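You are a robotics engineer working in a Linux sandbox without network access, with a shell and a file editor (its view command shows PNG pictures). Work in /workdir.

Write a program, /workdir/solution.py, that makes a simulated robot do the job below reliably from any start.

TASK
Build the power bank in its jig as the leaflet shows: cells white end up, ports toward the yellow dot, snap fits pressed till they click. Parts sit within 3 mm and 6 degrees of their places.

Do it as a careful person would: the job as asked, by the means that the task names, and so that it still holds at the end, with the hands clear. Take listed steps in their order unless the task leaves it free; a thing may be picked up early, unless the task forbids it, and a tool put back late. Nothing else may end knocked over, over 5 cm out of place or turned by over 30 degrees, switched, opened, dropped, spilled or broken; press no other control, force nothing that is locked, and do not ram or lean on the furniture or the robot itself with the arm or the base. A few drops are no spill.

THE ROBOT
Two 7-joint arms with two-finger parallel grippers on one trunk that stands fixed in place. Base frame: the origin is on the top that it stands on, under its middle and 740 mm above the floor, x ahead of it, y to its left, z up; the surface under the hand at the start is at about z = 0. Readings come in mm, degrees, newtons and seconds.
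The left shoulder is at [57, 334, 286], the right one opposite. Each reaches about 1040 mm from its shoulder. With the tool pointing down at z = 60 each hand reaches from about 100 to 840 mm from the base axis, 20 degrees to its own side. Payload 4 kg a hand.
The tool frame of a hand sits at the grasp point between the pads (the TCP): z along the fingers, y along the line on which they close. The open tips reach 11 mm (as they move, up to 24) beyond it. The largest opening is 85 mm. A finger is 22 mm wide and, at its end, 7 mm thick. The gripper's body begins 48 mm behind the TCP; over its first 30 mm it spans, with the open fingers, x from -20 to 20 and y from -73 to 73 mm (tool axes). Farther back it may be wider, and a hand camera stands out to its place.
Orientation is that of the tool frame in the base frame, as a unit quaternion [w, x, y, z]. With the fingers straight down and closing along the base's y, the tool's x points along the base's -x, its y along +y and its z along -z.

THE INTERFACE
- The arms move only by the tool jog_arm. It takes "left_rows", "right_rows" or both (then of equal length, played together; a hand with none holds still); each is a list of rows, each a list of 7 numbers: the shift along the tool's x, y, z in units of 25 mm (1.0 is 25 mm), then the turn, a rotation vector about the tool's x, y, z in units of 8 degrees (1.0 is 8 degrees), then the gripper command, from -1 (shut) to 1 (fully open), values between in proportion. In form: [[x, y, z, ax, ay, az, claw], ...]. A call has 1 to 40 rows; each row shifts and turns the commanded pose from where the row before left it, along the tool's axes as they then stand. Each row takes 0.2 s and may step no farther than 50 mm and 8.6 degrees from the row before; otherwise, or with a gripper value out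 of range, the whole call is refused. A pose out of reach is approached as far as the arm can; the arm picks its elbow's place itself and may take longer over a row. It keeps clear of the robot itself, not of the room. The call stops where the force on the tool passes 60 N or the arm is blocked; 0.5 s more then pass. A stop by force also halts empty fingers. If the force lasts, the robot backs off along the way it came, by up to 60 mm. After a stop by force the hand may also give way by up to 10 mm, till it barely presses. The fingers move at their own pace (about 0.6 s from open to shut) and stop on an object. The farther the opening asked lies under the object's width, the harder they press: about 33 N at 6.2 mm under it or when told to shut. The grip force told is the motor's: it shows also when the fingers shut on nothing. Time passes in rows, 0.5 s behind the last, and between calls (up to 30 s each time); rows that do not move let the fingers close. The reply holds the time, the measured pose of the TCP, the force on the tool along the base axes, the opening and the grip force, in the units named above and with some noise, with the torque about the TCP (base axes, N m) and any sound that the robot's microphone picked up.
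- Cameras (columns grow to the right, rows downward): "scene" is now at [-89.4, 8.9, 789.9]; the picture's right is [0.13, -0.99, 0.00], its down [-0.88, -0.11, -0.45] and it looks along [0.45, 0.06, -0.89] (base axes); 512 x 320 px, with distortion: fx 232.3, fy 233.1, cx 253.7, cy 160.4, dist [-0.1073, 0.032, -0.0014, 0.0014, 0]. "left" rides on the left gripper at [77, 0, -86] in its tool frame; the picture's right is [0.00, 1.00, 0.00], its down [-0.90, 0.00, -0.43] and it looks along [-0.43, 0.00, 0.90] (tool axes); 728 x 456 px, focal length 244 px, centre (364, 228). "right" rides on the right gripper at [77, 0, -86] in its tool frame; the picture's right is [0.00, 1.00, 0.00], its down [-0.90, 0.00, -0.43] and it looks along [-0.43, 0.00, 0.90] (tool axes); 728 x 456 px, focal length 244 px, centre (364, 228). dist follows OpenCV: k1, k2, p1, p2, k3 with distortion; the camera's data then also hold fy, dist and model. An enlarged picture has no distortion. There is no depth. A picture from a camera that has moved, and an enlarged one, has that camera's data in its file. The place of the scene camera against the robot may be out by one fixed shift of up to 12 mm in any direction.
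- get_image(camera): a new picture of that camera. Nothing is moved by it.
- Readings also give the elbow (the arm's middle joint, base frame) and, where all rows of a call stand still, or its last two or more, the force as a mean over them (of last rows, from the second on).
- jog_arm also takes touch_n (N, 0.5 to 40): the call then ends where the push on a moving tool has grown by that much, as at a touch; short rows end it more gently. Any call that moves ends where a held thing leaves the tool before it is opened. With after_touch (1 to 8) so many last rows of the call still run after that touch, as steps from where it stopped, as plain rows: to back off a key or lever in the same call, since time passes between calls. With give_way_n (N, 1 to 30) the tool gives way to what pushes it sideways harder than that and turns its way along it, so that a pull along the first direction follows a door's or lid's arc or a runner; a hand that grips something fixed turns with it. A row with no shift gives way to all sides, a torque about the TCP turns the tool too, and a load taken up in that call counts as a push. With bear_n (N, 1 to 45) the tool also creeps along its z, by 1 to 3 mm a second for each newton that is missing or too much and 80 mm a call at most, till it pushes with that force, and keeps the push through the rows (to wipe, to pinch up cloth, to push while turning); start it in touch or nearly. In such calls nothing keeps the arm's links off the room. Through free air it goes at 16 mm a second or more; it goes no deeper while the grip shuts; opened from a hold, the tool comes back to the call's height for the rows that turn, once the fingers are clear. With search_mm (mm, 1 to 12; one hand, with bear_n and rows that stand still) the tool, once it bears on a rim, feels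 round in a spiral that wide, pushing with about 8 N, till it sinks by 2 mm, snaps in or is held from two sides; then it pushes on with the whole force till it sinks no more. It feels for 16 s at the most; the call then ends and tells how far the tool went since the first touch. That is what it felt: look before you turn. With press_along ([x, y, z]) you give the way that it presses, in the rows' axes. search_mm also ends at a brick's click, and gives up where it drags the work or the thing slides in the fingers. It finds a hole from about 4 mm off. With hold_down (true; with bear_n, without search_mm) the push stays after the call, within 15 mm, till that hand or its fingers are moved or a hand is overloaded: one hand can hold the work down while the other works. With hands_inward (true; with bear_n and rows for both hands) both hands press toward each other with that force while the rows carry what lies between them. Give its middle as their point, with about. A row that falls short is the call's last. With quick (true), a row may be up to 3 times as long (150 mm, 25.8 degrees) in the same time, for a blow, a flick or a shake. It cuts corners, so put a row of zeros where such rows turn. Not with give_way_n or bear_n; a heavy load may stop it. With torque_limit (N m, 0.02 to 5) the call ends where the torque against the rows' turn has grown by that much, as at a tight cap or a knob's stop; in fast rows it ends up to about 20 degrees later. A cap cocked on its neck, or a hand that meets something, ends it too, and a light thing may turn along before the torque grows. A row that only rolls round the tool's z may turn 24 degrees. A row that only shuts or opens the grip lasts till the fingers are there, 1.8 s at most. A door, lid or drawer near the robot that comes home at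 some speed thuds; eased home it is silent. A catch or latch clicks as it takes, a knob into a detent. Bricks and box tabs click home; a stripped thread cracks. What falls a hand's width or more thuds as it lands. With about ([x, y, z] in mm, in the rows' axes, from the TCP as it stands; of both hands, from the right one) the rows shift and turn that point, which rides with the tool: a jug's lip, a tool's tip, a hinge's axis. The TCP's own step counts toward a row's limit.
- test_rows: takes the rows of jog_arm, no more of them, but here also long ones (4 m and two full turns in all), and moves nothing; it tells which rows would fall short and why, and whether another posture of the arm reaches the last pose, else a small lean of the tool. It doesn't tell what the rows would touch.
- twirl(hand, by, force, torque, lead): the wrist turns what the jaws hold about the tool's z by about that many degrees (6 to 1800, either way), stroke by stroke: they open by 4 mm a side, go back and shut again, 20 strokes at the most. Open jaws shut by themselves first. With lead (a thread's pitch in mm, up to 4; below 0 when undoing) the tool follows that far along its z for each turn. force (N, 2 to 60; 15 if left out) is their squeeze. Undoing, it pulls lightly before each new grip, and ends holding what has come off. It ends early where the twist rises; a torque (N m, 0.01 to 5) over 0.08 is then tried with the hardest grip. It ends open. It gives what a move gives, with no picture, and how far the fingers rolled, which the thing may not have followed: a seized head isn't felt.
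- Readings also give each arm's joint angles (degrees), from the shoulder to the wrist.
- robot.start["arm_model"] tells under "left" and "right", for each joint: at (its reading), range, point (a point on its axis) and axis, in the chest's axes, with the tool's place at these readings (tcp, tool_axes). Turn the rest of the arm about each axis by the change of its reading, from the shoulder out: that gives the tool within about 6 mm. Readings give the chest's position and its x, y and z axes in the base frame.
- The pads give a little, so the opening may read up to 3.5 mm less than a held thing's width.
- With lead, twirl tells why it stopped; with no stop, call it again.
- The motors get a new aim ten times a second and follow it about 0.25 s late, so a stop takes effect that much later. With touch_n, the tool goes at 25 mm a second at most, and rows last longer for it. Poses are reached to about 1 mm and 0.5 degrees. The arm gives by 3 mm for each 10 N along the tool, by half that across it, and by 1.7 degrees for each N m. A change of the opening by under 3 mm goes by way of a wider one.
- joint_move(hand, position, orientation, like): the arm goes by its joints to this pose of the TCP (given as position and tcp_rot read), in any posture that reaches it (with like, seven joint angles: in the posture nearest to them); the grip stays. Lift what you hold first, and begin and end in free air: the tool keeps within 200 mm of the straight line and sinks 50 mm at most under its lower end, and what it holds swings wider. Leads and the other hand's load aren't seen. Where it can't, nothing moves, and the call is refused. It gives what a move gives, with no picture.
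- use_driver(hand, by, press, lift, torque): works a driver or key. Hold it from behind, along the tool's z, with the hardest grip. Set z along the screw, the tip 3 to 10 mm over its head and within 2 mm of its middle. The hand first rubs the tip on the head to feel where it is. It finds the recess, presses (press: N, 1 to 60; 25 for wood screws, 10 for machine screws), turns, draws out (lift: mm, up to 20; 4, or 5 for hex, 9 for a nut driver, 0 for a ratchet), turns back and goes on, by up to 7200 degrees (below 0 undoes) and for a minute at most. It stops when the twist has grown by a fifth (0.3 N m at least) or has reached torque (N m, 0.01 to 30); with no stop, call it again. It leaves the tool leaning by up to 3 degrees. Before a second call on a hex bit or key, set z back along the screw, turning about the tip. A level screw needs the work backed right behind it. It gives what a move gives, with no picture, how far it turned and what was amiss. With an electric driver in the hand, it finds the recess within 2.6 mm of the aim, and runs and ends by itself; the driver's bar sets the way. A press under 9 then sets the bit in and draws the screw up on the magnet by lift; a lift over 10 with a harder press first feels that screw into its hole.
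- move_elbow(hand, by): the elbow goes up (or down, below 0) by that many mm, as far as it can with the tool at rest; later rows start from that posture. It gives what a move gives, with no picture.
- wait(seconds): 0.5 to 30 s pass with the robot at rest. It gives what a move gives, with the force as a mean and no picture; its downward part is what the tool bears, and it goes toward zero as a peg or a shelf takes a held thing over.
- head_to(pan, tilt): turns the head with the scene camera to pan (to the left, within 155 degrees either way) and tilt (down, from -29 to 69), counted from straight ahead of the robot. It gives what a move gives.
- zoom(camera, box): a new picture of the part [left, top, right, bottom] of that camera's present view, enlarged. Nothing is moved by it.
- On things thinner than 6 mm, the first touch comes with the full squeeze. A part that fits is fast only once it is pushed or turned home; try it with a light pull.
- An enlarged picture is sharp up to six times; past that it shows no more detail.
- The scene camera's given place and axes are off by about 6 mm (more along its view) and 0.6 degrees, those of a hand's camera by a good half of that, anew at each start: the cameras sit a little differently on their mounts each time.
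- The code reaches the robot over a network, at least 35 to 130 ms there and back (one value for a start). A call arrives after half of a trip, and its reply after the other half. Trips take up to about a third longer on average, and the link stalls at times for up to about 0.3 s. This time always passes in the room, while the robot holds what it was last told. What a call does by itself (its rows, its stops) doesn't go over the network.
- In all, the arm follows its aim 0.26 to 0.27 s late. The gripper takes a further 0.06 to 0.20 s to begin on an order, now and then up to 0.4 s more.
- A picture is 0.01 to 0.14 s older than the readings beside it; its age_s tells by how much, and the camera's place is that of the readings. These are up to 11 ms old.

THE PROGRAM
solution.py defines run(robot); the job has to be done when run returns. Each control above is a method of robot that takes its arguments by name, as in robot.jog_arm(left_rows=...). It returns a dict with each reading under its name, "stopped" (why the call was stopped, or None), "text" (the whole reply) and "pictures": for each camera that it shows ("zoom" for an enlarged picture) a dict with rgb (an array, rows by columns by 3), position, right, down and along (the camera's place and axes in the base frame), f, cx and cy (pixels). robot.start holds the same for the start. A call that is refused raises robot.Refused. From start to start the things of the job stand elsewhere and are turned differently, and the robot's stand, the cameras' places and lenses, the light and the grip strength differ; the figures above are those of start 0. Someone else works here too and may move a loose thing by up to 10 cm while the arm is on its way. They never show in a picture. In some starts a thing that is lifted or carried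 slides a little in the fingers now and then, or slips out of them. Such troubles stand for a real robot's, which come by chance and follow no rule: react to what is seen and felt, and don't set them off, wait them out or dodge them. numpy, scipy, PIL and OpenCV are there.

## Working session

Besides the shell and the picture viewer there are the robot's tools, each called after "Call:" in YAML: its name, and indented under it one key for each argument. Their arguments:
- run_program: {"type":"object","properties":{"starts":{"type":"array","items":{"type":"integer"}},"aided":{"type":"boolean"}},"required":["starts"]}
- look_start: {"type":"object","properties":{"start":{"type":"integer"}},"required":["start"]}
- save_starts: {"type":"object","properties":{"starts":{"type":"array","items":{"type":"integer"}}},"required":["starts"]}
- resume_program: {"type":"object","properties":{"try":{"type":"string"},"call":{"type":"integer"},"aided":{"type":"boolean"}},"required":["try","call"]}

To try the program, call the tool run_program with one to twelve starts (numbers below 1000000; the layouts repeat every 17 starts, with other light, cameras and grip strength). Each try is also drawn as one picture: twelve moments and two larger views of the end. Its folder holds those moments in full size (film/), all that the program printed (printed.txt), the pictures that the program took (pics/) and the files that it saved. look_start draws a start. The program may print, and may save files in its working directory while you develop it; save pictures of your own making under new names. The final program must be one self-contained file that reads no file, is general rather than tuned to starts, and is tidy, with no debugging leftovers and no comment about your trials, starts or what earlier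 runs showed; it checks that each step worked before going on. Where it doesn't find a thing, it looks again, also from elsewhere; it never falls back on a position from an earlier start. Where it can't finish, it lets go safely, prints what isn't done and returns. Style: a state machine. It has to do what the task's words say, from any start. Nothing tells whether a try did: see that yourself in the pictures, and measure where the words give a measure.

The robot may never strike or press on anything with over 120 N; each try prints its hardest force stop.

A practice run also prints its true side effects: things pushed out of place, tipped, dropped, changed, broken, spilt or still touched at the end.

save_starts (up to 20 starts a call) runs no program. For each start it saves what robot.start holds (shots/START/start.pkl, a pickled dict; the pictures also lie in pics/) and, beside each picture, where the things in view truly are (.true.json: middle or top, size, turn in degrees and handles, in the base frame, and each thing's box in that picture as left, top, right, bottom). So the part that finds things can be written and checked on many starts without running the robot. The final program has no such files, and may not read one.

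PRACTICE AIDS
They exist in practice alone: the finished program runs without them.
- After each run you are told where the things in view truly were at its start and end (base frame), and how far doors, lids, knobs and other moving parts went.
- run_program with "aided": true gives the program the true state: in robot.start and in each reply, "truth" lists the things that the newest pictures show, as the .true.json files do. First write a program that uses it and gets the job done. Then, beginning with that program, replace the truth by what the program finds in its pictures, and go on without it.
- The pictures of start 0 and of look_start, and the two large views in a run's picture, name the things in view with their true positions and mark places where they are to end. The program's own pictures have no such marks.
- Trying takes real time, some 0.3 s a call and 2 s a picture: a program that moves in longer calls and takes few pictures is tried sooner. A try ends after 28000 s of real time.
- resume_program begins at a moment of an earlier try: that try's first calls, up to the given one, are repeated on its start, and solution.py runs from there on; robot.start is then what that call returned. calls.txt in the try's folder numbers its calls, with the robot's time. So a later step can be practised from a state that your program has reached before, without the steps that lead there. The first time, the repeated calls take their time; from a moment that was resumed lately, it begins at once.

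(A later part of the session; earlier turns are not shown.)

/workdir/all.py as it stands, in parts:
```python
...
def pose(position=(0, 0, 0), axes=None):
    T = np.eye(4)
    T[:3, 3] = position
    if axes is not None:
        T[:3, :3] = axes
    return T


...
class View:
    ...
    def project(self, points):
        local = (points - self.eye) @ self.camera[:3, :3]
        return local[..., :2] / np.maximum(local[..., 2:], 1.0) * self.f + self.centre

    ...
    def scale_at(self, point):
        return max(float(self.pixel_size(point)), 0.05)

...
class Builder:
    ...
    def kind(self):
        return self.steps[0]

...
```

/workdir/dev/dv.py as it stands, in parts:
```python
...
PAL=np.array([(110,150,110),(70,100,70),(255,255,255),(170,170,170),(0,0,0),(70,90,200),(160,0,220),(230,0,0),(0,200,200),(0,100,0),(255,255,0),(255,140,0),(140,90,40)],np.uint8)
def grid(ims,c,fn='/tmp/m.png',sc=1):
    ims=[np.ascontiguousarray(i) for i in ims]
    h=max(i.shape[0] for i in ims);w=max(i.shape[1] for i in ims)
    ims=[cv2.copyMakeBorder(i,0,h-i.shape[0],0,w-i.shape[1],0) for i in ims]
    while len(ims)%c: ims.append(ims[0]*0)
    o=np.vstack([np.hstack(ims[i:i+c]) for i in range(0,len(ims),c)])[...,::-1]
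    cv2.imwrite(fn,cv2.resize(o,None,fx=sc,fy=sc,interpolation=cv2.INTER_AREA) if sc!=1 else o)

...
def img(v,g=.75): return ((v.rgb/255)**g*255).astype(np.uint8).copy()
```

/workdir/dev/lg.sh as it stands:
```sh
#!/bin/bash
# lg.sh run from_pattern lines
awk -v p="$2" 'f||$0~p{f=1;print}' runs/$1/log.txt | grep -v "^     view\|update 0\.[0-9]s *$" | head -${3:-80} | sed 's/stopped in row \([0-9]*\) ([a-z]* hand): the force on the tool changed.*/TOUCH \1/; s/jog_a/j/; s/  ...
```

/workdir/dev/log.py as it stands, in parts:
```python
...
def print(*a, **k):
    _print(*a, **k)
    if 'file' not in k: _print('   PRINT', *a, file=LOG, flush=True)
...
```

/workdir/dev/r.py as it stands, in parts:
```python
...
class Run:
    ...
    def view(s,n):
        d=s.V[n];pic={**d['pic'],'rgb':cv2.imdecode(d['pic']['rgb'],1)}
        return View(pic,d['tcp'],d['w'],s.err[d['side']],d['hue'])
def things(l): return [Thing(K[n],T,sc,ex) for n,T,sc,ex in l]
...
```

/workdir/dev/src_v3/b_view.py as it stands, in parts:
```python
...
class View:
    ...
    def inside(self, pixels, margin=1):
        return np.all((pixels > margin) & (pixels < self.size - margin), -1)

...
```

```bash
cd /workdir; cat src/e_find.py
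```

```text
# ------------------------------------------------------------------ finding things by outline

def resting(kind, tilt, level=0.0):
    """The pose of a thing turned by tilt that lies on a level, its middle over the origin."""
    T = tilt @ shift(*-kind.middle)
    return shift(z=level - apply(T, kind.corners)[:, 2].min()) @ T


def reversed_pose(kind, T):
    """The thing turned half round about the vertical through its middle."""
    middle = shift(*apply(T, kind.middle))
    return middle @ turn("z", 180) @ inv(middle) @ T


class Evidence:
    """How each pixel of a view speaks for or against a kind of thing.

    A score is 1 where the whole outline has the kind's colours and nothing around it has.
    """
    UNSEEN = 0.4

    def __init__(self, kind, view, taken):
        self.kind, self.view = kind, view
        mask, ground = view.mask(*kind.colours) & ~taken, view.mask(*GROUND) & ~view.hand_mask
        holes, _ = ndimage.label(~mask)
        areas = np.bincount(holes.ravel())
        bare = np.bincount(holes.ravel(), ground.ravel()) > 0.5 * areas
        small = areas * view.pixel_size(view.on_level(view.size / 2, 0)) ** 2 < 450
        self.own = (mask | (small & (~bare | kind.long))[holes]) & ~view.hand_mask
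        blurred_rim = (cv2.dilate(self.own.astype(np.uint8), np.ones((3, 3))) > 0) & ~view.mask("mat")
        merit = np.select([self.own, blurred_rim, ground, taken], [1, 0.7, -0.2 if kind.glossy else -1, self.UNSEEN])
        self.merit = merit.astype(np.float32) - self.UNSEEN

    def _window(self, near, radius, size):
        """The part of the picture around a pixel, no finer than the kind needs."""
        kind = self.kind
        zoom = min(2.0, size / (0.55 if kind.small else 1.6))
        reach = radius + 0.65 * np.linalg.norm(kind.size) / size + 8 / zoom
        corner, side = np.floor(near - reach), int(2 * reach * zoom) + 2
        warp = np.float32(np.c_[zoom * np.eye(2), (0.5 - corner) * zoom - 0.5])
        return corner, zoom, [cv2.warpAffine(image.astype(np.float32), warp, (side, side))
                              for image in (self.merit, self.own)]

    def match(self, rest, near, radius):
        """The score and pose of the best place near a pixel for a thing that lies like rest."""
        kind, view, height = self.kind, self.view, apply(rest, self.kind.middle)[2]
        size = max(float(view.pixel_size(view.on_level(near, height))), 0.02)
        corner, zoom, (merit, own) = self._window(near, radius, size)
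        rim = int(np.clip(4 * zoom / size, 3, 6))
        spill = 1.3 if kind.small else 0.8

        def place(yaw, pixel, radius):
            x, y, _ = view.on_level(pixel, height)
            polygons = [(p - pixel) * zoom for p in view.outlines(kind.solids, flat(x, y, 0, yaw) @ rest)]
            anchor = np.ceil(-np.concatenate(polygons).min(0).clip(max=0)) + rim + 1
            shape = (np.concatenate(polygons).max(0).clip(min=0) + anchor + rim + 2).astype(int)
            low, high = ((pixel - corner + way * radius) * zoom + way + 0.5 for way in (-1, 1))
            low, high = np.clip([low, high + 1], 0, len(own)).astype(int)
            if shape.max() > 2 * len(own) or (high <= low).any():
                return -1.0, yaw, pixel
            fine = paint(np.zeros(4 * shape[::-1], np.uint8), [4 * (p + anchor + 0.5) for p in polygons])
            body = cv2.resize(fine.astype(np.float32), tuple(shape), interpolation=cv2.INTER_AREA)
            ring = cv2.dilate(body, np.ones((2 * rim + 1,) * 2)) - cv2.dilate(body, np.ones((3, 3)))
            options = dict(anchor=tuple(anchor.astype(int)), borderType=cv2.BORDER_CONSTANT)
            score = (cv2.filter2D(merit, -1, body / body.sum(), **options)
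                     - cv2.filter2D(own, -1, spill * ring / ring.sum(), **options))
            _, value, _, at = cv2.minMaxLoc(score[low[1]:high[1], low[0]:high[0]])
            return value + self.UNSEEN, yaw, (low + at + 0.5) / zoom + corner

        round_on_top = not kind.symmetry and abs(rest[2, 2]) > 0.9
        step = 20 if kind.small else 7.5
        yaws = [0] if round_on_top else np.arange(0, 360 if kind is STOPPER else 180, step)
        _, yaw, pixel = max((place(yaw, near, radius) for yaw in yaws), key=itemgetter(0))
        yaws = [0] if round_on_top else yaw + step * np.linspace(-0.8, 0.8, 9)
        score, yaw, pixel = max((place(yaw, pixel, 8 / size) for yaw in yaws), key=itemgetter(0))
        x, y, _ = view.on_level(pixel, height)
        return score, flat(x, y, 0, yaw) @ rest

    def rate(self, thing):
        """The score of a thing just where it is."""
        body = self.view.covered(thing.kind.solids, thing.pose)
        ring = self.view.covered(thing.kind.solids, thing.pose, 2 + 2 / self.view.scale_at(thing.middle)) & ~body
        return self.UNSEEN + self.merit[body].mean() - self.own[ring].mean() if body.any() and ring.any() else 0.0


def best_thing(kinds, view, taken, near, radius, level):
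    """The likeliest thing of these kinds near a pixel.  Upright is tried first."""
    evidence, found = {kind: Evidence(kind, view, taken) for kind in kinds}, []
    for tumbled in (False, True):
        for kind in kinds:
            for tilt in kind.tumbled if tumbled else (UPRIGHT,):
                score, T = evidence[kind].match(resting(kind, tilt, level), near, radius)
                for T in (T, reversed_pose(kind, T))[:1 + bool(kind.spots)]:
                    found.append(Thing(kind, T, score * (0.6 + 0.4 * spot_share(kind, T, view)) - 0.08 * tumbled))
        best = max(found, key=attrgetter("score"))
        if best.score > 0.68:
            break
    return best


def spot_share(kind, T, view):
    """The share of a thing's telltale spots that have their colours; a half if none can be seen."""
    if not kind.spots:
        return 1.0
    height = apply(inv(T), view.eye)[2]
    spots = [spot for spot in kind.spots if (height > spot[2] + 10 if spot[2] else height < -10)]
    if not spots:
        return 0.5
    patch = np.array([(0, 0, 0), (1, 1, 0), (1, -1, 0), (-1, 1, 0), (-1, -1, 0)])
    shaded = {("white",): PALE} if T[2, 2] < 0.7 else {}
    seen, right = np.sum([view.shows(apply(T, place + patch), shaded.get(colours, colours))
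                          for *place, colours in spots], (0, 2))
    return right / seen if seen else 0.5


def patches(mask, view, height, areas, allowed=None):
    """The patches of a mask within a range of areas, largest first, each with its middle and radius."""
    _, index, stats, _ = cv2.connectedComponentsWithStats(mask.astype(np.uint8))
    found = []
    for k in 1 + np.argsort(-stats[1:, 4])[:200]:
        left, top, width, tall, area = stats[k]
        middle = np.array([left + width / 2, top + tall / 2])
        place = view.on_level(middle, height)
        if areas[0] < area * view.pixel_size(place) ** 2 < areas[1] and (allowed is None or allowed(place)):
            found.append((index == k, middle, max(width, tall) / 2))
    return found


def claim(thing, view):
    """The pixels that a thing accounts for.  Other things may lie on the jig and the fixtures."""
    kind, scale = thing.kind, view.scale_at(thing.middle)
    if view.pixel_size(thing.corners).max() <= 0:
        return np.zeros_like(view.hand_mask)
    inside = view.covered(kind.solids, thing.pose, min(2 / scale + 1, 30))
    if kind is LEAFLET:
        margin = view.covered(kind.solids, thing.pose, min(10 / scale, 40))
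        return view.covered(kind.solids, thing.pose) | margin & view.mask(*PALE, "black")
    if kind is JIG:
        return inside & view.mask("slate") | view.covered(kind.prisms[1:], thing.pose, min(5 / scale, 40))
    if kind in FIXTURES:
        return inside & (cv2.dilate(view.mask(*kind.colours).astype(np.uint8), np.ones((5, 5))) > 0)
    return inside


def claims(things, view):
    return np.logical_or.reduce([view.hand_mask] + [claim(thing, view) for thing in things])


def find_things(view, taken, allowed, groups, level):
    """The things that a view shows at allowed places outside the taken pixels, if they lie on that level."""
    found = []
    thin = np.ones((int(np.clip(2.5 / view.scale_at(view.on_level(view.size / 2, level)), 2, 12)),) * 2, np.uint8)
    for kinds in groups:
        kind = kinds[0]
        short, medium, long = np.sort(kind.size)
        areas = (0.15 * long * short, (9 if long > 40 else 3.5) * long * medium)
        height = level + kind.middle[2]
        seeds = cv2.morphologyEx((view.mask(*kind.colours) & ~taken).astype(np.uint8), cv2.MORPH_OPEN, thin)
        queue = patches(seeds, view, height, areas, allowed)[:12]
        while queue:
            patch, middle, radius = queue.pop(0)
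            if (patch & ~taken).sum() < 0.3 * patch.sum():
                continue
            thing = best_thing(kinds, view, taken, middle, radius, level)
            pixels = claim(thing, view)
            if thing.score > 0.5 and (pixels & patch & ~taken).sum() > 0.15 * patch.sum():
                found.append(thing)
                taken = taken | pixels
                if kind in (CELL, REFLECTOR):
                    queue += patches(patch & ~taken, view, height, areas, allowed)
    return found


def bare_share(thing, view):
    """The share of a thing's outline where the view shows the bare ground; None if it is not in view."""
    if view.shows(thing.surface[::3], ())[0].mean() < 0.35:
        return None
    inside = view.covered(thing.kind.solids, thing.pose) & ~view.hand_mask
    return (inside & view.mask(*GROUND)).sum() / max(inside.sum(), 1)


def find_jig(view):
    """The jig's rough pose in a view as a thing, or None."""
    evidence = Evidence(JIG, view, ~view.mask(*JIG.colours, *GROUND, "black") | view.hand_mask)
    x, y, z, colours = JIG.spots[0]
    near_dot = [(x + dx, y + dy, z) for dx, dy in product(around(6, 2), repeat=2)]
    found = []
    for _, middle, radius in patches(view.mask("slate") & ~view.hand_mask, view, 10, (1500, 20000),
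                                     lambda place: np.linalg.norm(place) < 900)[:5]:
        score, T = evidence.match(UPRIGHT, middle, 1.5 * radius)
        for T in (T, reversed_pose(JIG, T)):
            if score > 0.7 and view.shows(apply(T, near_dot), colours)[1].mean() > 0.1:
                found.append(Thing(JIG, T, score))
    return max(found, key=attrgetter("score"), default=None)


def find_leaflet(views, jig):
    """The leaflet that stands behind the jig, by the pale margin along its foot and sides."""
    easel = LEAFLET.solids[0]
    along, heights = np.linspace(-0.47, 0.47, 16) * easel.width, np.linspace(10, 110, 8)

    def border(inset):
        foot = [(easel.lean * inset, y, inset) if inset > 0 else (inset, y, 0) for y in along]
        return np.array(foot + [(easel.lean * z, side * (easel.width / 2 - inset), z)
                                for z in heights for side in (1, -1)])

    best, score = shift(*jig[:2, 3] + (180, 0)), 0.0
    for steps in ((around(100, 5), around(150, 10), around(8, 2)), (around(6, 2), around(10, 2), around(2, 0.5))):
        poses = spread(best, [(x, y, 0, 0, 0, yaw) for x, y, yaw in product(*steps)], best)
        seen, right = 20.0, 0.0
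        for points, colours in ((border(5), PALE), (border(-6), GROUND)):
            world = np.einsum("kij,nj->kni", poses[:, :3, :3], points) + poses[:, None, :3, 3]
            for view in views:
                counts = np.sum(view.shows(world, colours), 2)
                seen, right = seen + counts[0], right + counts[1]
        best, score = poses[(right / seen).argmax()], (right / seen).max()
    return Thing(LEAFLET, best, score)


# ------------------------------------------------------------------ measuring from close by

def measure(thing, views, others, fallen=False):
    """The thing with its pose as views from two places show it.  One that has fallen may lie any way up."""
    kind = thing.kind
    near = [other for other in others if other.kind not in (LEAFLET, PILLAR) and thing.distance_to(other) < 80]
    views = sorted(views, key=lambda view: -round(thing.hidden_share(view.eye, near) * 3))
    view = views[-1]
    cover = [(other.kind.solids, other.pose) for other in near if other.top > thing.top + 3 or kind is CELL]
    propped = any(thing.distance_to(other) < 3 for other in near)
    masking = [other for other in near if other.top > thing.top + 3 or other.kind in FIXTURES
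               or other.top > thing.level + 3 and kind.resembles(other.kind)]
    evidence = Evidence(kind, view, claims([other for other in masking if other.score > 0.7], view))

    def fitted(guess):
        fit = fit_resting(kind, guess, views, cover, propped)
        found = Thing(kind, fit.pose, examined=True)
        spots = max(spot_share(kind, fit.pose, view) for view in views)
        found.score = (fit.support + evidence.rate(found)) / 2 * (0.5 + 0.5 * spots)
        return found

    def merit(found):
        as_known = thing.examined and not thing.upright and found.pose[:3, 2] @ thing.pose[:3, 2] > 0.7
        return found.score + 0.05 * found.upright + 0.15 * as_known

    found = [fitted(thing.pose)]
    for tilt in (UPRIGHT, *kind.tumbled):
        _, T = evidence.match(resting(kind, tilt, thing.level), view.project(thing.middle),
                              10 / view.scale_at(thing.middle))
        two_ways = kind.symmetry == 360 or not kind.long and abs(T[2, 2]) < 0.9
        found += [fitted(T) for T in (T, reversed_pose(kind, T))[:1 + two_ways]]
        best = max(found, key=merit)
        if best.upright and not fallen and best.score > (0.8 if kind is STOPPER else 0.65):
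            break
    return best


def fit_resting(kind, T, views, cover, propped):
    """Fits a thing that lies on the mat or, if another is near enough to prop it, higher up or aslant."""
    def heights(T):
        return apply(T, kind.corners)[:, 2]

    spin = 4 if kind.symmetry or abs(T[2, 2]) < 0.9 else 0
    slope = 12 if kind.long else 24 if kind is CELL and spin else 0
    frame = flat(*apply(T, kind.middle), heading(kind.lengthwise(T)))
    sight = apply(inv(frame), views[-1].eye)
    rises = [rise for rise in around(24, 1.5) if heights(T).min() + rise > -3]
    steps = [(*(sight * rise / sight[2] + (along, 0, 0)), 0, pitch, 0) for rise, along, pitch
             in product(rises, around(min(slope, 4), 2), around(slope, 2))]
    poses = spread(T, steps, frame)
    merit = sum(scan_edges(kind, poses, view, 0.7, cover) for view in views)
    aloft = fit_edges(kind, poses[merit.argmax()], views, (3, 3, 3, 4 * kind.long, slope / 3, spin), cover=cover)

    up = np.round(T[2, :3]) if abs(T[2, :3]).max() > 0.95 else T[2, :3]
    tilt = Rotation.align_vectors([0, 0, 1], T[:3, :3] @ up)[0].as_rotvec(degrees=True)
    level = spread(T, [(0, 0, 0, *tilt)], shift(*frame[:3, 3]))[0]
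    level = spread(level, [(*sight * -heights(level).min() / sight[2], 0, 0, 0)], frame)[0]
    on_mat = fit_edges(kind, level, views, (3, 3, 0, 0, 0, spin), cover=cover)
    raised = heights(aloft.pose).mean() - heights(on_mat.pose).mean() > 1.5
    return aloft if raised and aloft.support > on_mat.support + (0 if propped else 0.25) else on_mat


def shows_seated(thing, view, built):
    """Whether a view shows a thing just where it should be among the built ones, the right way up."""
    cover = [(other.kind.solids, other.pose) for other in built]
    fit = fit_edges(thing.kind, thing.pose, [view], (1.5, 1.5, 0, 0, 0, 0), cover=cover)
    return fit.support > 0.85 and gap(fit.pose, thing.pose)[0] < 2.5 and spot_share(thing.kind, fit.pose, view) > 0.75


def bite(kind, held):
    """How far a held thing can slide before it leaves the fingers."""
    return float(np.clip(finger_reach(kind.grip[2]) - apply(held, kind.corners)[:, 2].min(), 0, 38))


def squared(kind, held):
    """The poses into which the fingers may roll a long thing that they took aslant."""
    roll = np.degrees(np.arctan2(held[1, 2], held[1, 1])) % 90
    return [held @ shift(*kind.middle) @ turn("x", by) @ shift(*-kind.middle)
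            for by in (roll, roll - 90) if 5 < abs(by) < 50]


def measure_held(kind, held, view):
    """The fit of a thing between the fingers, in which it may have slid or swung; its pose is the tool's frame.

    A small thing shows too little of its distance to tell a slide from a shift across, so it is given one or the other.
    """
    pads, start = view.tool @ shift(z=16), view.tool @ held
    big, spin = not kind.small, 0.5 if kind.symmetry else 0
    best = fit_edges(kind, start, [view], (1.5, 0.5, 1.5 * big, 0, 2 * big, spin), pads)
    merit = best.support + 0.06 - 0.06 * kind.small * max(gap(start, best.pose)[0] - 1.2, 0)
    slides = sorted(np.arange(-30 if big else -8, bite(kind, held)), key=abs)
    for across, swings in ((around(2 * big, 1), [0]), (around(12 * big, 1.5), around(15, 2.5))):
        poses = spread(start, [(x, 0, z, 0, swing, 0) for x, z, swing in product(across, slides, swings)], pads)
        for k in np.argsort(-scan_edges(kind, poses, view, 0.6))[:6:3]:
            slid = fit_edges(kind, poses[k], [view], (1.5 * big, 0.5, 1.5, 0, 2, spin), pads)
            moved = inv(pads) @ slid.pose @ inv(start) @ pads
            value = slid.support - 0.012 * abs(rotvec(moved)[1]) - 0.008 * abs(moved[0, 3])
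            if value > merit:
                best, merit = slid, value
    return Fit(inv(view.tool) @ best.pose, best.support, best.count)
```

```bash
cd /workdir; dev/lg.sh 023_start54 "DEV FLIPPED" 400 130 | grep -v "^ #" | sed -n 22,70p; cd dev; cat > x1.py <<'E'
from r import *
R=Run('023_start54');ims=[]
for c in (51,52,53,54,55,57,58):
    C=R.C[c]
    if C[0]!='measure': print(c,C[0]);continue
    t=things(C[4])[0];print(c,t.kind.name,t.middle,t.score,t.pose[2,2])
    for n in C[1]:
        v=R.view(n);u=v.project(t.middle).astype(int);h=int(14/v.scale_at(t.middle));im=cv2.copyMakeBorder(img(v),h,h,h,h,0)[u[1]:u[1]+2*h,u[0]:u[0]+2*h]
        ims.append(cv2.resize(im,(240,240)))
grid(ims,6)
E
timeout 100 python3 x1.py
```

```text
PRESS torch reflector@7 t=832
 press home z 133.60 []
INSPECT torch reflector@7 t=850
 measure case 59 torch reflector [379.9 90.3 104.3] yaw 89.9 tilt 0.0 lvl 98.8 s 1.00 -> torch reflector [379.1 89.3 104.4] yaw 89
CHOOSE torch reflector@7 t=856
SEARCH torch reflector@7 t=856
 update 3.6s 
CHOOSE torch reflector@7 t=866
SEARCH torch reflector@7 t=866
 update 10.8s 
CHOOSE torch reflector@7 t=879
SEARCH torch reflector@7 t=879
CHOOSE torch reflector@7 t=900
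SEARCH torch reflector@7 t=900
 update 5.9s 
CHOOSE torch reflector@7 t=911
SEARCH torch reflector@7 t=911
CHOOSE torch reflector@7 t=930
SEARCH torch reflector@7 t=930
 update 3.3s 
CHOOSE torch reflector@7 t=948
SEARCH torch reflector@7 t=948
CHOOSE torch reflector@7 t=963
SEARCH torch reflector@7 t=963
CHOOSE torch reflector@7 t=980
SEARCH torch reflector@7 t=980
 update 1.1s 
CHOOSE torch reflector@7 t=998
SEARCH torch reflector@7 t=998
CHOOSE torch reflector@7 t=1019
SEARCH torch reflector@7 t=1019
CHOOSE torch reflector@7 t=1036
SEARCH torch reflector@7 t=1036
 update 1.0s 
CHOOSE torch reflector@7 t=1047
SEARCH torch reflector@7 t=1047
CHOOSE torch reflector@7 t=1069
SEARCH torch reflector@7 t=1069
 update 1.8s 
CHOOSE torch reflector@7 t=1087
SEARCH torch reflector@7 t=1087
 update 1.2s 
CHOOSE torch reflector@7 t=1100
SEARCH torch reflector@7 t=1100
CHOOSE torch reflector@7 t=1121
SEARCH torch reflector@7 t=1121
 update 1.0s 
CHOOSE torch reflector@7 t=1139
SEARCH torch reflector@7 t=1139
51 torch reflector [465.02 -72.72   7.4 ] 0.5406559936118214 -1.2325951644078299e-32
52 update
53 torch reflector [464.07 -72.62   7.4 ] 0.5250490867937229 -1.321696477931212e-32
54 update
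55 torch reflector [ 489.85 -120.64    5.5 ] 0.6121974102578132 1.0
57 torch reflector [378.66  88.7  105.19] 0.5956232772336288 1.0
58 torch reflector [379.79  91.17 107.34] 0.7143633301543375 1.0
```

View /tmp/m.png

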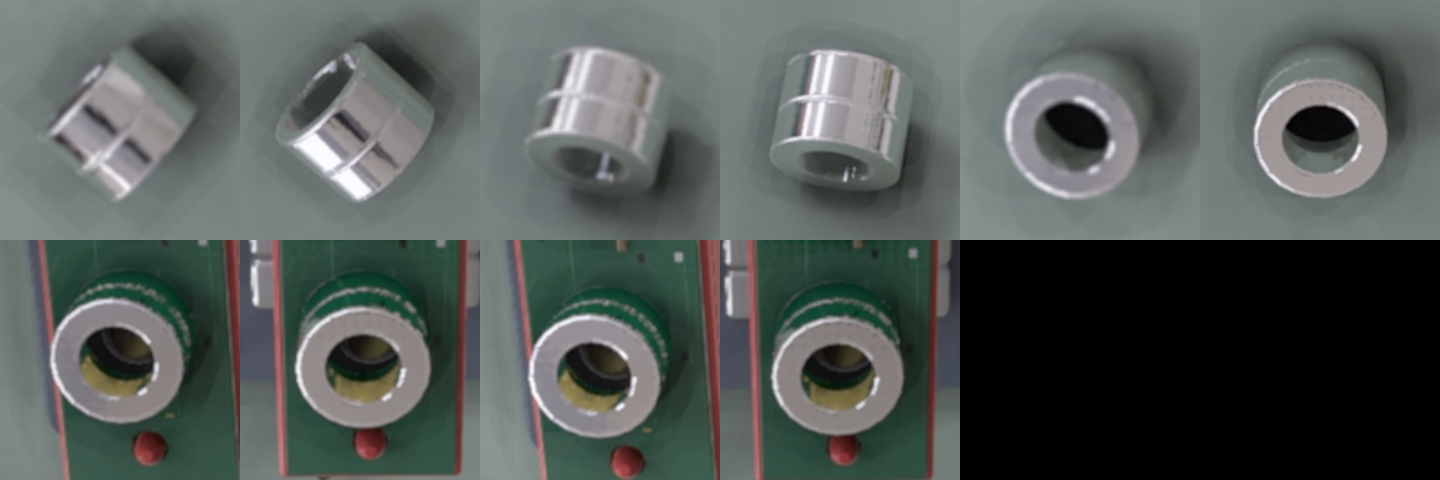

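```bash
cd /workdir; dev/lg.sh 023_start51 "DEV FLIP cell" 110 220 | grep "measure\|DEV\|held case\|grasp"; dev/lg.sh 023_start62 "EXERCISE ..torch refl" 330 220 | grep "measure\|DEV\|held case\|grasp\|PRINT\|EXER\|  + \| + "|head -70
```

```text
DEV FLIP cell
 measure case 5 cell [450. -6.6 33. ] lvl 0.0 s 0.85 -> cell [450.1 -8. 33. ] lvl 0.0 s 0.90 0.7s TRUE [450.0, -8.0, 33.0] yaw -141.0 tilt 0
 grasp left cell [450.1 -8. 33. ] yaw 0.0 tilt 180.0 lvl 0.0 s 0.90 tool [456.74 7.92 56.07] yaw 68 lean 50 open 30 w 18.3 detours 2 cost 388
 measure case 7 cell [450.1 -8. 33. ] lvl 0.0 s 0.90 -> cell [450. -7.7 33. ] lvl 0.0 s 0.96 1.2s TRUE [450.0, -8.0, 33.0] yaw -141.0 tilt 0
 grasp left cell [450. -7.7 33. ] yaw 0.0 tilt 180.0 lvl 0.0 s 0.96 tool [456.65 8.23 56.07] yaw 68 lean 50 open 30 w 18.3 detours 2 cost 344
 grasp left cell [315. 225. 9.2] yaw 90.0 tilt 90.0 lvl 0.0 s 0.80 tool [315. 244.33 24.77] yaw 90 lean 50 open 30 w 18.3 detours 1 cost 211
 measure case 9 cell [315. 225. 9.2] yaw -90.0 tilt 90.0 lvl 0.0 s 0.80 -> cell [314.1 223.6 9.2] yaw -90.0 tilt 90.0 lvl 0.0 s 0.70 3.4s TRUE [314.0, 224.0, 9.0] yaw 180.0 tilt 90
 grasp left cell [314.1 223.6 9.2] yaw 90.0 tilt 90.0 lvl 0.0 s 0.80 tool [314.1 242.95 24.77] yaw 90 lean 50 open 30 w 18.3 detours 1 cost 171
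DEV FLIPPED
 grasp left cell [265. 175. 33.] yaw 7.5 s 0.80 tool [265. 175. 54.33] yaw -240 lean -0 open 30 w 18.3 detours 0 cost 10
 measure case 11 cell [265. 175. 33.] yaw 7.5 s 0.80 -> cell [264.6 175.4 33. ] yaw 7.5 s 0.80 3.0s TRUE [265.0, 175.0, 33.0] yaw 148.0 tilt 180
 grasp left cell [264.6 175.4 33. ] yaw 7.5 s 0.80 tool [264.63 175.42 54.33] yaw -240 lean -0 open 30 w 18.3 detours 0 cost -30
 held case 12 cell moved [-0.48 0.24 -0.04] [-0. 0.35 0. ] support 0.89 n 123 2.0s
 grasp left top cap [184.8 -61.2 5. ] yaw 60.0 s 0.95 tool [184.83 -61.17 27.8 ] yaw 60 lean -0 open 40 w 27.9 detours 0 cost -10
DEV FLIP top cap
 measure case 14 top cap [184.8 -61.2 5. ] yaw 60.0 s 0.95 -> top cap [184. -62.4 5. ] yaw 60.4 s 0.94 2.6s TRUE [184.0, -63.0, 5.0] yaw -120.0 tilt 0
 grasp left top cap [184. -62.4 5. ] yaw 60.4 tilt 180.0 lvl 0.0 s 0.94 tool [198.76 -36.33 24.5 ] yaw 60 lean -0 open 40 w 27.9 detours 3 cost 610
 measure case 16 top cap [184. -62.4 5. ] yaw 60.4 s 0.94 -> top cap [183.9 -62.4 5. ] yaw 60.4 s 0.94 3.2s TRUE [184.0, -63.0, 5.0] yaw -120.0 tilt 0
 grasp left top cap [183.9 -62.4 5. ] yaw 60.4 tilt 180.0 lvl 0.0 s 0.94 tool [198.75 -36.34 24.5 ] yaw 60 lean -0 open 40 w 27.9 detours 3 cost 569
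 held case 17 top cap moved [ 0.42 0.37 -1.32] [-0. -0.36 -0.21] support 0.58 n 264 2.6s
EXERCISE ('torch reflector', (40, 60))
 grasp right torch reflector [ 470.8 -313.6 5.5] lvl 0.0 s 0.85 tool [ 470.76 -313.59 26.4 ] yaw -225 lean -0 open 27 w 14.8 detours 0 cost 6
 measure case 17 torch reflector [ 470.8 -313.6 5.5] lvl 0.0 s 0.85 -> torch reflector [ 470.9 -313.3 5.5] lvl 0.0 s 0.69 0.6s TRUE [471.0, -312.0, 6.0] yaw -150.0 tilt 0
 grasp right torch reflector [ 470.9 -313.3 5.5] lvl 0.0 s 0.80 tool [ 470.88 -313.26 26.4 ] yaw -225 lean -0 open 27 w 14.8 detours 0 cost -31
DEV DROP torch reflector (40, 60) deg 60
 PRINT CARRY: DEV drop
 + torch reflector [ 544.2 -491. 5.5] lvl 0.0 s 0.76 TRUE [544.0, -490.0, 7.0] yaw -160.0 tilt 90 
 grasp right torch reflector [ 544.2 -491. 5.5] lvl 0.0 s 0.76 tool [ 544.17 -490.98 26.4 ] yaw -180 lean -0 open 27 w 14.8 detours 0 cost -0
 PRINT The torch reflector is not where it was seen.
 + torch reflector [ 542.7 -489.9 5.5] lvl 0.0 s 0.77 TRUE [544.0, -490.0, 7.0] yaw -160.0 tilt 90 
 grasp right torch reflector [ 542.7 -489.9 5.5] lvl 0.0 s 0.77 tool [ 542.74 -489.89 26.4 ] yaw -202 lean -0 open 27 w 14.8 detours 0 cost 1
 PRINT The torch reflector is not where it was seen.
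 grasp right torch reflector [463.2 23.6 5.5] lvl 0.0 s 0.82 tool [465.89 30.08 26.4 ] yaw -112 lean -0 open 27 w 14.8 detours 0 cost 1265
 measure case 24 torch reflector [463.2 23.6 5.5] lvl 0.0 s 0.82 -> torch reflector [464.5 24.9 5.5] yaw 0.0 tilt 180.0 lvl 0.0 s 0.15 0.5s TRUE [544.0, -490.0, 7.0] yaw -160.0 tilt 90
 PRINT The torch reflector is not where it was seen.
 + cell [405.8 168.6 9.1] yaw 108.0 tilt 90.0 lvl 0.0 s 0.54 
 + dust stopper [ 271.5 -450.8 7. ] yaw 12.0 s 0.89
 + dust stopper [ 316.5 -393. 7. ] yaw 136.0 s 0.80 
 + cell [406.5 165.6 9.1] yaw -73.5 tilt 90.0 lvl 0.0 s 0.68 
 + cell [406.5 166.4 9.1] yaw 106.5 tilt 90.0 lvl 0.0 s 0.70 
EXERCISE FAILED ('torch reflector', (40, 60)) t=515
EXERCISE ('red cell holder', (110, 30))
 grasp right red cell holder [ 231. -167.2 9.2] yaw 55.5 s 0.98 tool [ 247.99 -142.48 26.1 ] yaw -124 lean -0 open 35 w 23.0 detours 0 cost 24
 measure case 44 red cell holder [ 231. -167.2 9.2] yaw 55.5 s 0.98 -> red cell holder [ 231.5 -167.7 9.3] yaw 55.2 s 0.93 2.7s TRUE [231.0, -168.0, 9.0] yaw 55.0 tilt 0
 grasp right red cell holder [ 231.5 -167.7 9.3] yaw 55.2 s 0.93 tool [ 248.57 -143.05 26.1 ] yaw -125 lean -0 open 35 w 23.0 detours 0 cost -13
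DEV DROP red cell holder (110, 30) deg 30
 PRINT CARRY: DEV drop
 + red cell holder [352.5 -46.9 9.2] lvl 0.0 s 0.69 TRUE [352.0, -43.0, 12.0] yaw 1.0 tilt 90 
 grasp right red cell holder [352.5 -46.9 9.2] lvl 0.0 s 0.69 tool [322.53 -46.88 26.1 ] yaw -180 lean -0 open 35 w 23.0 detours 0 cost 37
 + red cell holder [352.5 -43.4 11.5] yaw 1.5 tilt 90.0 lvl 0.0 s 0.88 TRUE [352.0, -43.0, 12.0] yaw 1.0 tilt 90 
 measure case 47 red cell holder [352.5 -43.4 11.5] yaw 1.5 tilt 90.0 lvl 0.0 s 0.88 -> red cell holder [352.3 -43. 11.5] yaw 1.4 tilt 90.0 lvl 0.0 s 0.87 8.5s TRUE [352.0, -43.0, 12.0] yaw 1.0 tilt 90
 grasp right red cell holder [352.3 -43. 11.5] yaw 1.4 tilt 90.0 lvl 0.0 s 0.87 tool [322.27 -43.72 25.02] yaw -179 lean -0 open 31 w 18.5 detours 2 cost 378
 held case 48 red cell holder moved [ 0.05 -0.99 1.04] [ 0. -0.25 -0.64] support 0.70 n 102 1.4s
 grasp left red cell holder [340. 50. 9.2] yaw -60.0 s 0.80 tool [340. 50. 26.1] yaw -240 lean -0 open 35 w 23.0 detours 0 cost 17
 measure case 50 red cell holder [340. 50. 9.2] yaw -60.0 s 0.80 -> red cell holder [339.7 48.3 9.2] yaw 120.7 s 0.96 6.6s TRUE [340.0, 49.0, 9.0] yaw -59.0 tilt 0
 grasp left red cell holder [339.7 48.3 9.2] yaw 120.7 s 0.96 tool [339.71 48.3 26.1 ] yaw -239 lean -0 open 35 w 23.0 detours 0 cost -33
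 held case 51 red cell holder moved [-0.5 0.47 1.05] [ 0. -0.57 -0. ] support 0.98 n 129 1.3s
EXERCISE DONE ('red cell holder', (110, 30)) t=659
EXERCISE ('dust stopper', (110, 60))
 grasp right dust stopper [ 316.5 -393. 7. ] yaw 136.0 s 0.80 tool [ 316.52 -393.03 31.4 ] yaw -224 lean -0 open 21 w 9.1 detours 0 cost 44
 measure case 53 dust stopper [ 316.5 -393. 7. ] yaw 136.0 s 0.80 -> dust stopper [ 316.3 -393.5 7. ] yaw 132.0 s 0.82 0.8s TRUE [316.0, -393.0, 7.0] yaw -49.0 tilt 0
 grasp right dust stopper [ 316.3 -393.5 7. ] yaw 132.0 s 0.82 tool [ 316.31 -393.52 31.4 ] yaw -228 lean -0 open 21 w 9.1 detours 0 cost -21
DEV DROP dust stopper (110, 60) deg 59
 PRINT CARRY: DEV drop
 + dust stopper [ 544.1 -473.1 7. ] yaw 52.0 s 0.84 TRUE [546.0, -469.0, 7.0] yaw -141.0 tilt 180 
 grasp right dust stopper [ 544.1 -473.1 7. ] yaw 52.0 s 0.84 tool [ 544.1 -473.06 31.4 ] yaw -218 lean -0 open 28 w 15.8 detours 1 cost 191
 measure case 59 dust stopper [ 544.1 -473.1 7. ] yaw 52.0 s 0.84 -> dust stopper [ 546. -469.7 7. ] yaw 39.8 tilt 180.0 lvl 0.0 s 0.89 2.2s TRUE [546.0, -469.0, 7.0] yaw -141.0 tilt 180
 grasp right dust stopper [ 546. -469.7 7. ] yaw 39.8 tilt 180.0 lvl 0.0 s 0.89 tool [ 550.46 -475.12 25.1 ] yaw -230 lean -0 open 28 w 15.8 detours 3 cost 620
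 PRINT TAKE: the fingers met something at the dust stopper
 grasp right dust stopper [ 546. -469.7 7. ] yaw 39.8 tilt 180.0 lvl 0.0 s 0.89 tool [ 550.46 -475.12 25.1 ] yaw -230 lean -0 open 28 w 15.8 detours 3 cost 620
 measure case 61 dust stopper [ 546. -469.7 7. ] yaw 39.8 tilt 180.0 lvl 0.0 s 0.89 -> dust stopper [ 545.6 -469.7 7. ] yaw 40.5 tilt 180.0 lvl 0.0 s 0.86 2.3s TRUE [546.0, -469.0, 7.0] yaw -141.0 tilt 180
 grasp right dust stopper [ 545.6 -469.7 7. ] yaw 40.5 tilt 180.0 lvl 0.0 s 0.86 tool [ 545.64 -469.74 25.1 ] yaw -229 lean -0 open 28 w 15.8 detours 3 cost 579
 PRINT TAKE: the fingers met something at the dust stopper
 grasp right dust stopper [ 545.6 -469.7 7. ] yaw 40.5 tilt 180.0 lvl 0.0 s 0.86 tool [ 545.64 -469.74 25.1 ] yaw -49 lean -0 open 28 w 15.8 detours 3 cost 627
 + torch reflector [ 545.3 -490.4 5.5] lvl 0.0 s 0.61 
 measure case 63 dust stopper [ 545.6 -469.7 7. ] yaw 40.5 tilt 180.0 lvl 0.0 s 0.86 -> dust stopper [ 545.4 -468.9 7. ] yaw 39.8 tilt 180.0 lvl 0.0 s 0.92 2.0s TRUE [546.0, -469.0, 7.0] yaw -141.0 tilt 180
 measure case 64 torch reflector [ 545.3 -490.4 5.5] lvl 0.0 s 0.61 -> torch reflector [ 545.2 -491. 5.5] lvl 0.0 s 0.45 1.0s TRUE [544.0, -490.0, 7.0] yaw -160.0 tilt 90
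 grasp right dust stopper [ 545.4 -468.9 7. ] yaw 39.8 tilt 180.0 lvl 0.0 s 0.92 tool [ 545.15 -468.66 27.12] yaw -230 lean -15 open 28 w 15.8 detours 3 cost 685
 measure case 66 dust stopper [ 545.4 -468.9 7. ] yaw 39.8 tilt 180.0 lvl 0.0 s 0.92 -> dust stopper [ 546. -470.1 7. ] yaw 39.4 tilt 180.0 lvl 0.0 s 0.89 1.8s TRUE [546.0, -469.0, 7.0] yaw -141.0 tilt 180
 measure case 67 torch reflector [ 545.3 -490.4 5.5] lvl 0.0 s 0.61 -> torch reflector [ 544.1 -489.5 5.5] lvl 0.0 s 0.36 0.8s TRUE [544.0, -490.0, 7.0] yaw -160.0 tilt 90
 grasp right dust stopper [ 546. -470.1 7. ] yaw 39.4 tilt 180.0 lvl 0.0 s 0.89 tool [ 545.81 -469.83 27.12] yaw -231 lean -15 open 28 w 15.8 detours 3 cost 662
```

```bash
cd /workdir/dev; cat > x1.py <<'E'
from r import *
ims=[]
def crop(v,p,r=16,lab=False):
    u=v.project(np.array(p,float)).astype(int);h=int(r/v.scale_at(np.array(p,float)))
    im=PAL[v.labels] if lab else img(v)
    return cv2.resize(cv2.copyMakeBorder(im,h,h,h,h,0)[u[1]:u[1]+2*h,u[0]:u[0]+2*h],(200,200),interpolation=cv2.INTER_NEAREST if lab else cv2.INTER_LINEAR)
R=Run('023_start62');p=np.array([544,-490,7.])
vs=[(n,R.view(n)) for n,d in enumerate(R.V) if d['side']=='right' and np.linalg.norm(d['tcp'][:2]-p[:2])<170]
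vs=[(n,v) for n,v in vs if v.inside(v.project(p[None]))[0]][:7];print([(n,round(float(v.scale_at(p)),2)) for n,v in vs]);print([k for k in vars(vs[0][1])])
ims+=[crop(v,p) for n,v in vs]+[crop(v,p,lab=True) for n,v in vs]
R=Run('023_start51')
vs=[(R.view(n),q) for c,q in ((7,(450,-8,65)),(11,(265,175,65))) for n in R.C[c][1]]+[(R.view(n),(314,224+30,9)) for n in R.C[9][1]]+[(R.view(R.C[9][1][0]),(314,224-30,9))]
ims+=[crop(v,q) for v,q in vs]+[crop(v,q,lab=True) for v,q in vs]
grid(ims,7)
E
timeout 100 python3 x1.py; cat ../src/b_view.py | sed -n 1,142p
```

```text
[(1, 1.6), (3, 0.89), (28, 0.49), (29, 0.28), (30, 0.65), (31, 0.28), (32, 0.65)]
['tool', 'f', 'centre', 'rgb', 'size', 'mat_hue', 'hand', '_blurred', 'camera', 'eye']
# ------------------------------------------------------------------ pictures

CAMERA_MOUNT = shift(77, 0, -86) @ turn("y", -25.5) @ turn("z", 90)
CAMERA_F, CAMERA_SIZE = 244.1, (728, 456)

# Log colours against the mat's.  Each has a range of brightness, a range of hue
# (red - green, blue - green) from pale to deep, and a spread of hue.
COLOURS = {
    "mat": ((-0.4, 0.25), (0.0, 0.0), (0.01, 0.0), 0.03),
    "shadow": ((-1.2, -0.4), (0.0, -0.01), (0.02, 0.0), 0.03),
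    "white": ((0.2, 1.0), (0.10, 0.06), (0.12, 0.08), 0.035),
    "steel": ((-0.5, 0.2), (0.09, 0.04), (0.11, 0.08), 0.03),
    "black": ((-3.0, -0.55), (0.06, 0.07), (0.12, 0.13), 0.04),
    "slate": ((-0.7, -0.1), (0.02, 0.18), (0.02, 0.21), 0.03),
    "purple": ((-1.4, 0.3), (0.11, 0.27), (0.42, 0.95), 0.04),
    "red": ((-1.5, 0.1), (0.62, 0.03), (1.25, 0.05), 0.06),
    "teal": ((-2.2, 0.0), (-0.17, 0.04), (-1.50, 0.12), 0.045),
    "green": ((-1.5, -0.2), (-0.16, -0.09), (-0.90, -0.32), 0.045),
    "yellow": ((-0.7, 0.5), (0.15, -0.33), (0.21, -0.85), 0.04),
    "orange": ((-1.1, 0.1), (0.59, -0.42), (0.76, -0.95), 0.045),
    "wood": ((-2.2, 0.2), (0.27, -0.18), (0.48, -0.28), 0.05),
}


class View:
    """A picture of a hand's camera, with the pose of the tool when it was taken."""

    def __init__(self, picture, tcp, opening, mount_error, mat_hue=None):
        axes = np.stack([picture["right"], picture["down"], picture["along"]], 1)
        self.tool = pose(tcp, Rotation.from_matrix(axes @ CAMERA_MOUNT[:3, :3].T).as_matrix())
        self.f = picture["f"]
        self.centre = np.array([picture["cx"], picture["cy"]])
        self.rgb = picture["rgb"].astype(np.float32)
        self.size = np.array(self.rgb.shape[1::-1])
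        self.mat_hue = mat_hue
        self.hand = hand_prisms(opening)
        self._blurred = {}
        self.remount(mount_error)

    def remount(self, mount_error):
        self.camera = self.tool @ CAMERA_MOUNT @ twist(mount_error)
        self.eye = self.camera[:3, 3]

    def project(self, points):
        local = (points - self.eye) @ self.camera[:3, :3]
        return local[..., :2] / np.maximum(local[..., 2:], 1.0) * self.f + self.centre

    def pixel_size(self, points):
        return (points - self.eye) @ self.camera[:3, 2] / self.f

    def scale_at(self, point):
        return max(float(self.pixel_size(point)), 0.05)

    def on_level(self, pixels, z):
        """Where the rays through pixels meet the level z."""
        xy = (np.asarray(pixels, float) - self.centre) / self.f
        rays = xy @ self.camera[:3, :2].T + self.camera[:3, 2]
        return self.eye + rays * ((z - self.eye[2]) / np.minimum(rays[..., 2:], -1e-3))

    def inside(self, pixels, margin=1):
        return np.all((pixels > margin) & (pixels < self.size - margin), -1)

    def tone(self, blur):
        """The smoothed picture on a scale that evens out bright and dark edges."""
        if blur not in self._blurred:
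            self._blurred[blur] = np.sqrt(cv2.GaussianBlur(self.rgb, (0, 0), blur) + 4)
        return self._blurred[blur]

    def outlines(self, solids, T):
        """The outlines in the picture of convex solids at pose T."""
        pixels = [np.clip(self.project(apply(T, solid.corners)), -2e4, 2e4) for solid in solids]
        return [cv2.convexHull(p.astype(np.float32))[:, 0] for p in pixels]

    def covered(self, solids, T, grow=0.0):
        """The pixels that solids at pose T cover, grown by so many pixels."""
        mask = paint(np.zeros(self.size[::-1], np.uint8), self.outlines(solids, T))
        return cv2.dilate(mask, np.ones((2 * int(grow) + 1,) * 2)) > 0

    @cached_property
    def hand_mask(self):
        return self.covered(self.hand, self.tool, self.f / 50)

    @cached_property
    def labels(self):
        """For each pixel the nearest of COLOURS."""
        log = np.log(cv2.GaussianBlur(self.rgb, (0, 0), 0.7) + 8)
        light = log.mean(2)
        hue = log[..., [0, 2]] - log[..., 1:2]
        if self.mat_hue is None:
            self.mat_hue = np.median(hue[:self.size[1] // 2].reshape(-1, 2), 0)
        centre = self.mat_hue
        for reach in (0.09, 0.06, 0.05):
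            mat = (np.linalg.norm(hue - centre, axis=2) < reach) & (light > 3.8)
            if mat.mean() < 0.03:
                break
            centre = np.median(hue[mat], 0)
        self.mat_hue = centre
        level = np.median(light[mat]) if mat.any() else np.median(light)
        mat &= abs(light - level) < 0.45
        small = [cv2.GaussianBlur(cv2.resize(a.astype(np.float32), None, fx=1 / 8, fy=1 / 8,
                                             interpolation=cv2.INTER_AREA), (0, 0), 6)
                 for a in (mat * (light - level), mat)]
        local = cv2.resize(small[0] / (small[1] + 0.02), tuple(self.size))
        self.light, self.hue = light - level - local, (hue - centre).astype(np.float32)
        return np.argmin([self._misfit(*colour) for colour in COLOURS.values()], 0).astype(np.uint8)

    def ground_hue(self):
        """The mat's hue as this picture shows it."""
        self.mask("mat")
        return self.mat_hue

    def _misfit(self, brightness, pale, deep, spread):
        a, b = self.hue[..., 0] - pale[0], self.hue[..., 1] - pale[1]
        da, db = deep[0] - pale[0], deep[1] - pale[1]
        t = np.clip((a * da + b * db) / (da * da + db * db), 0, 1)
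        off_hue = ((a - t * da) ** 2 + (b - t * db) ** 2) / spread ** 2
        return off_hue + ((self.light - np.clip(self.light, *brightness)) / 0.13) ** 2

    def mask(self, *colours):
        return np.isin(list(COLOURS), colours)[self.labels]

    def shows(self, points, colours):
        """Which points are in view, and which of these have one of the colours."""
        pixels = self.project(points)
        u, v = np.moveaxis(np.clip(pixels, 0, self.size - 1).astype(int), -1, 0)
        seen = self.inside(pixels) & ~self.hand_mask[v, u]
        return seen, seen & self.mask(*colours)[v, u]


def paint(image, polygons):
    for polygon in polygons:
        cv2.fillConvexPoly(image, np.round((polygon - 0.5) * 8).astype(np.int32), 1, shift=3)
    return image


def sample(image, pixels):
    """Values of an image at an (n, m, 2) array of pixel places."""
    pixels = (pixels - 0.5).astype(np.float32)
    return cv2.remap(image, pixels[..., 0], pixels[..., 1], cv2.INTER_LINEAR,
                     borderMode=cv2.BORDER_REPLICATE)
```

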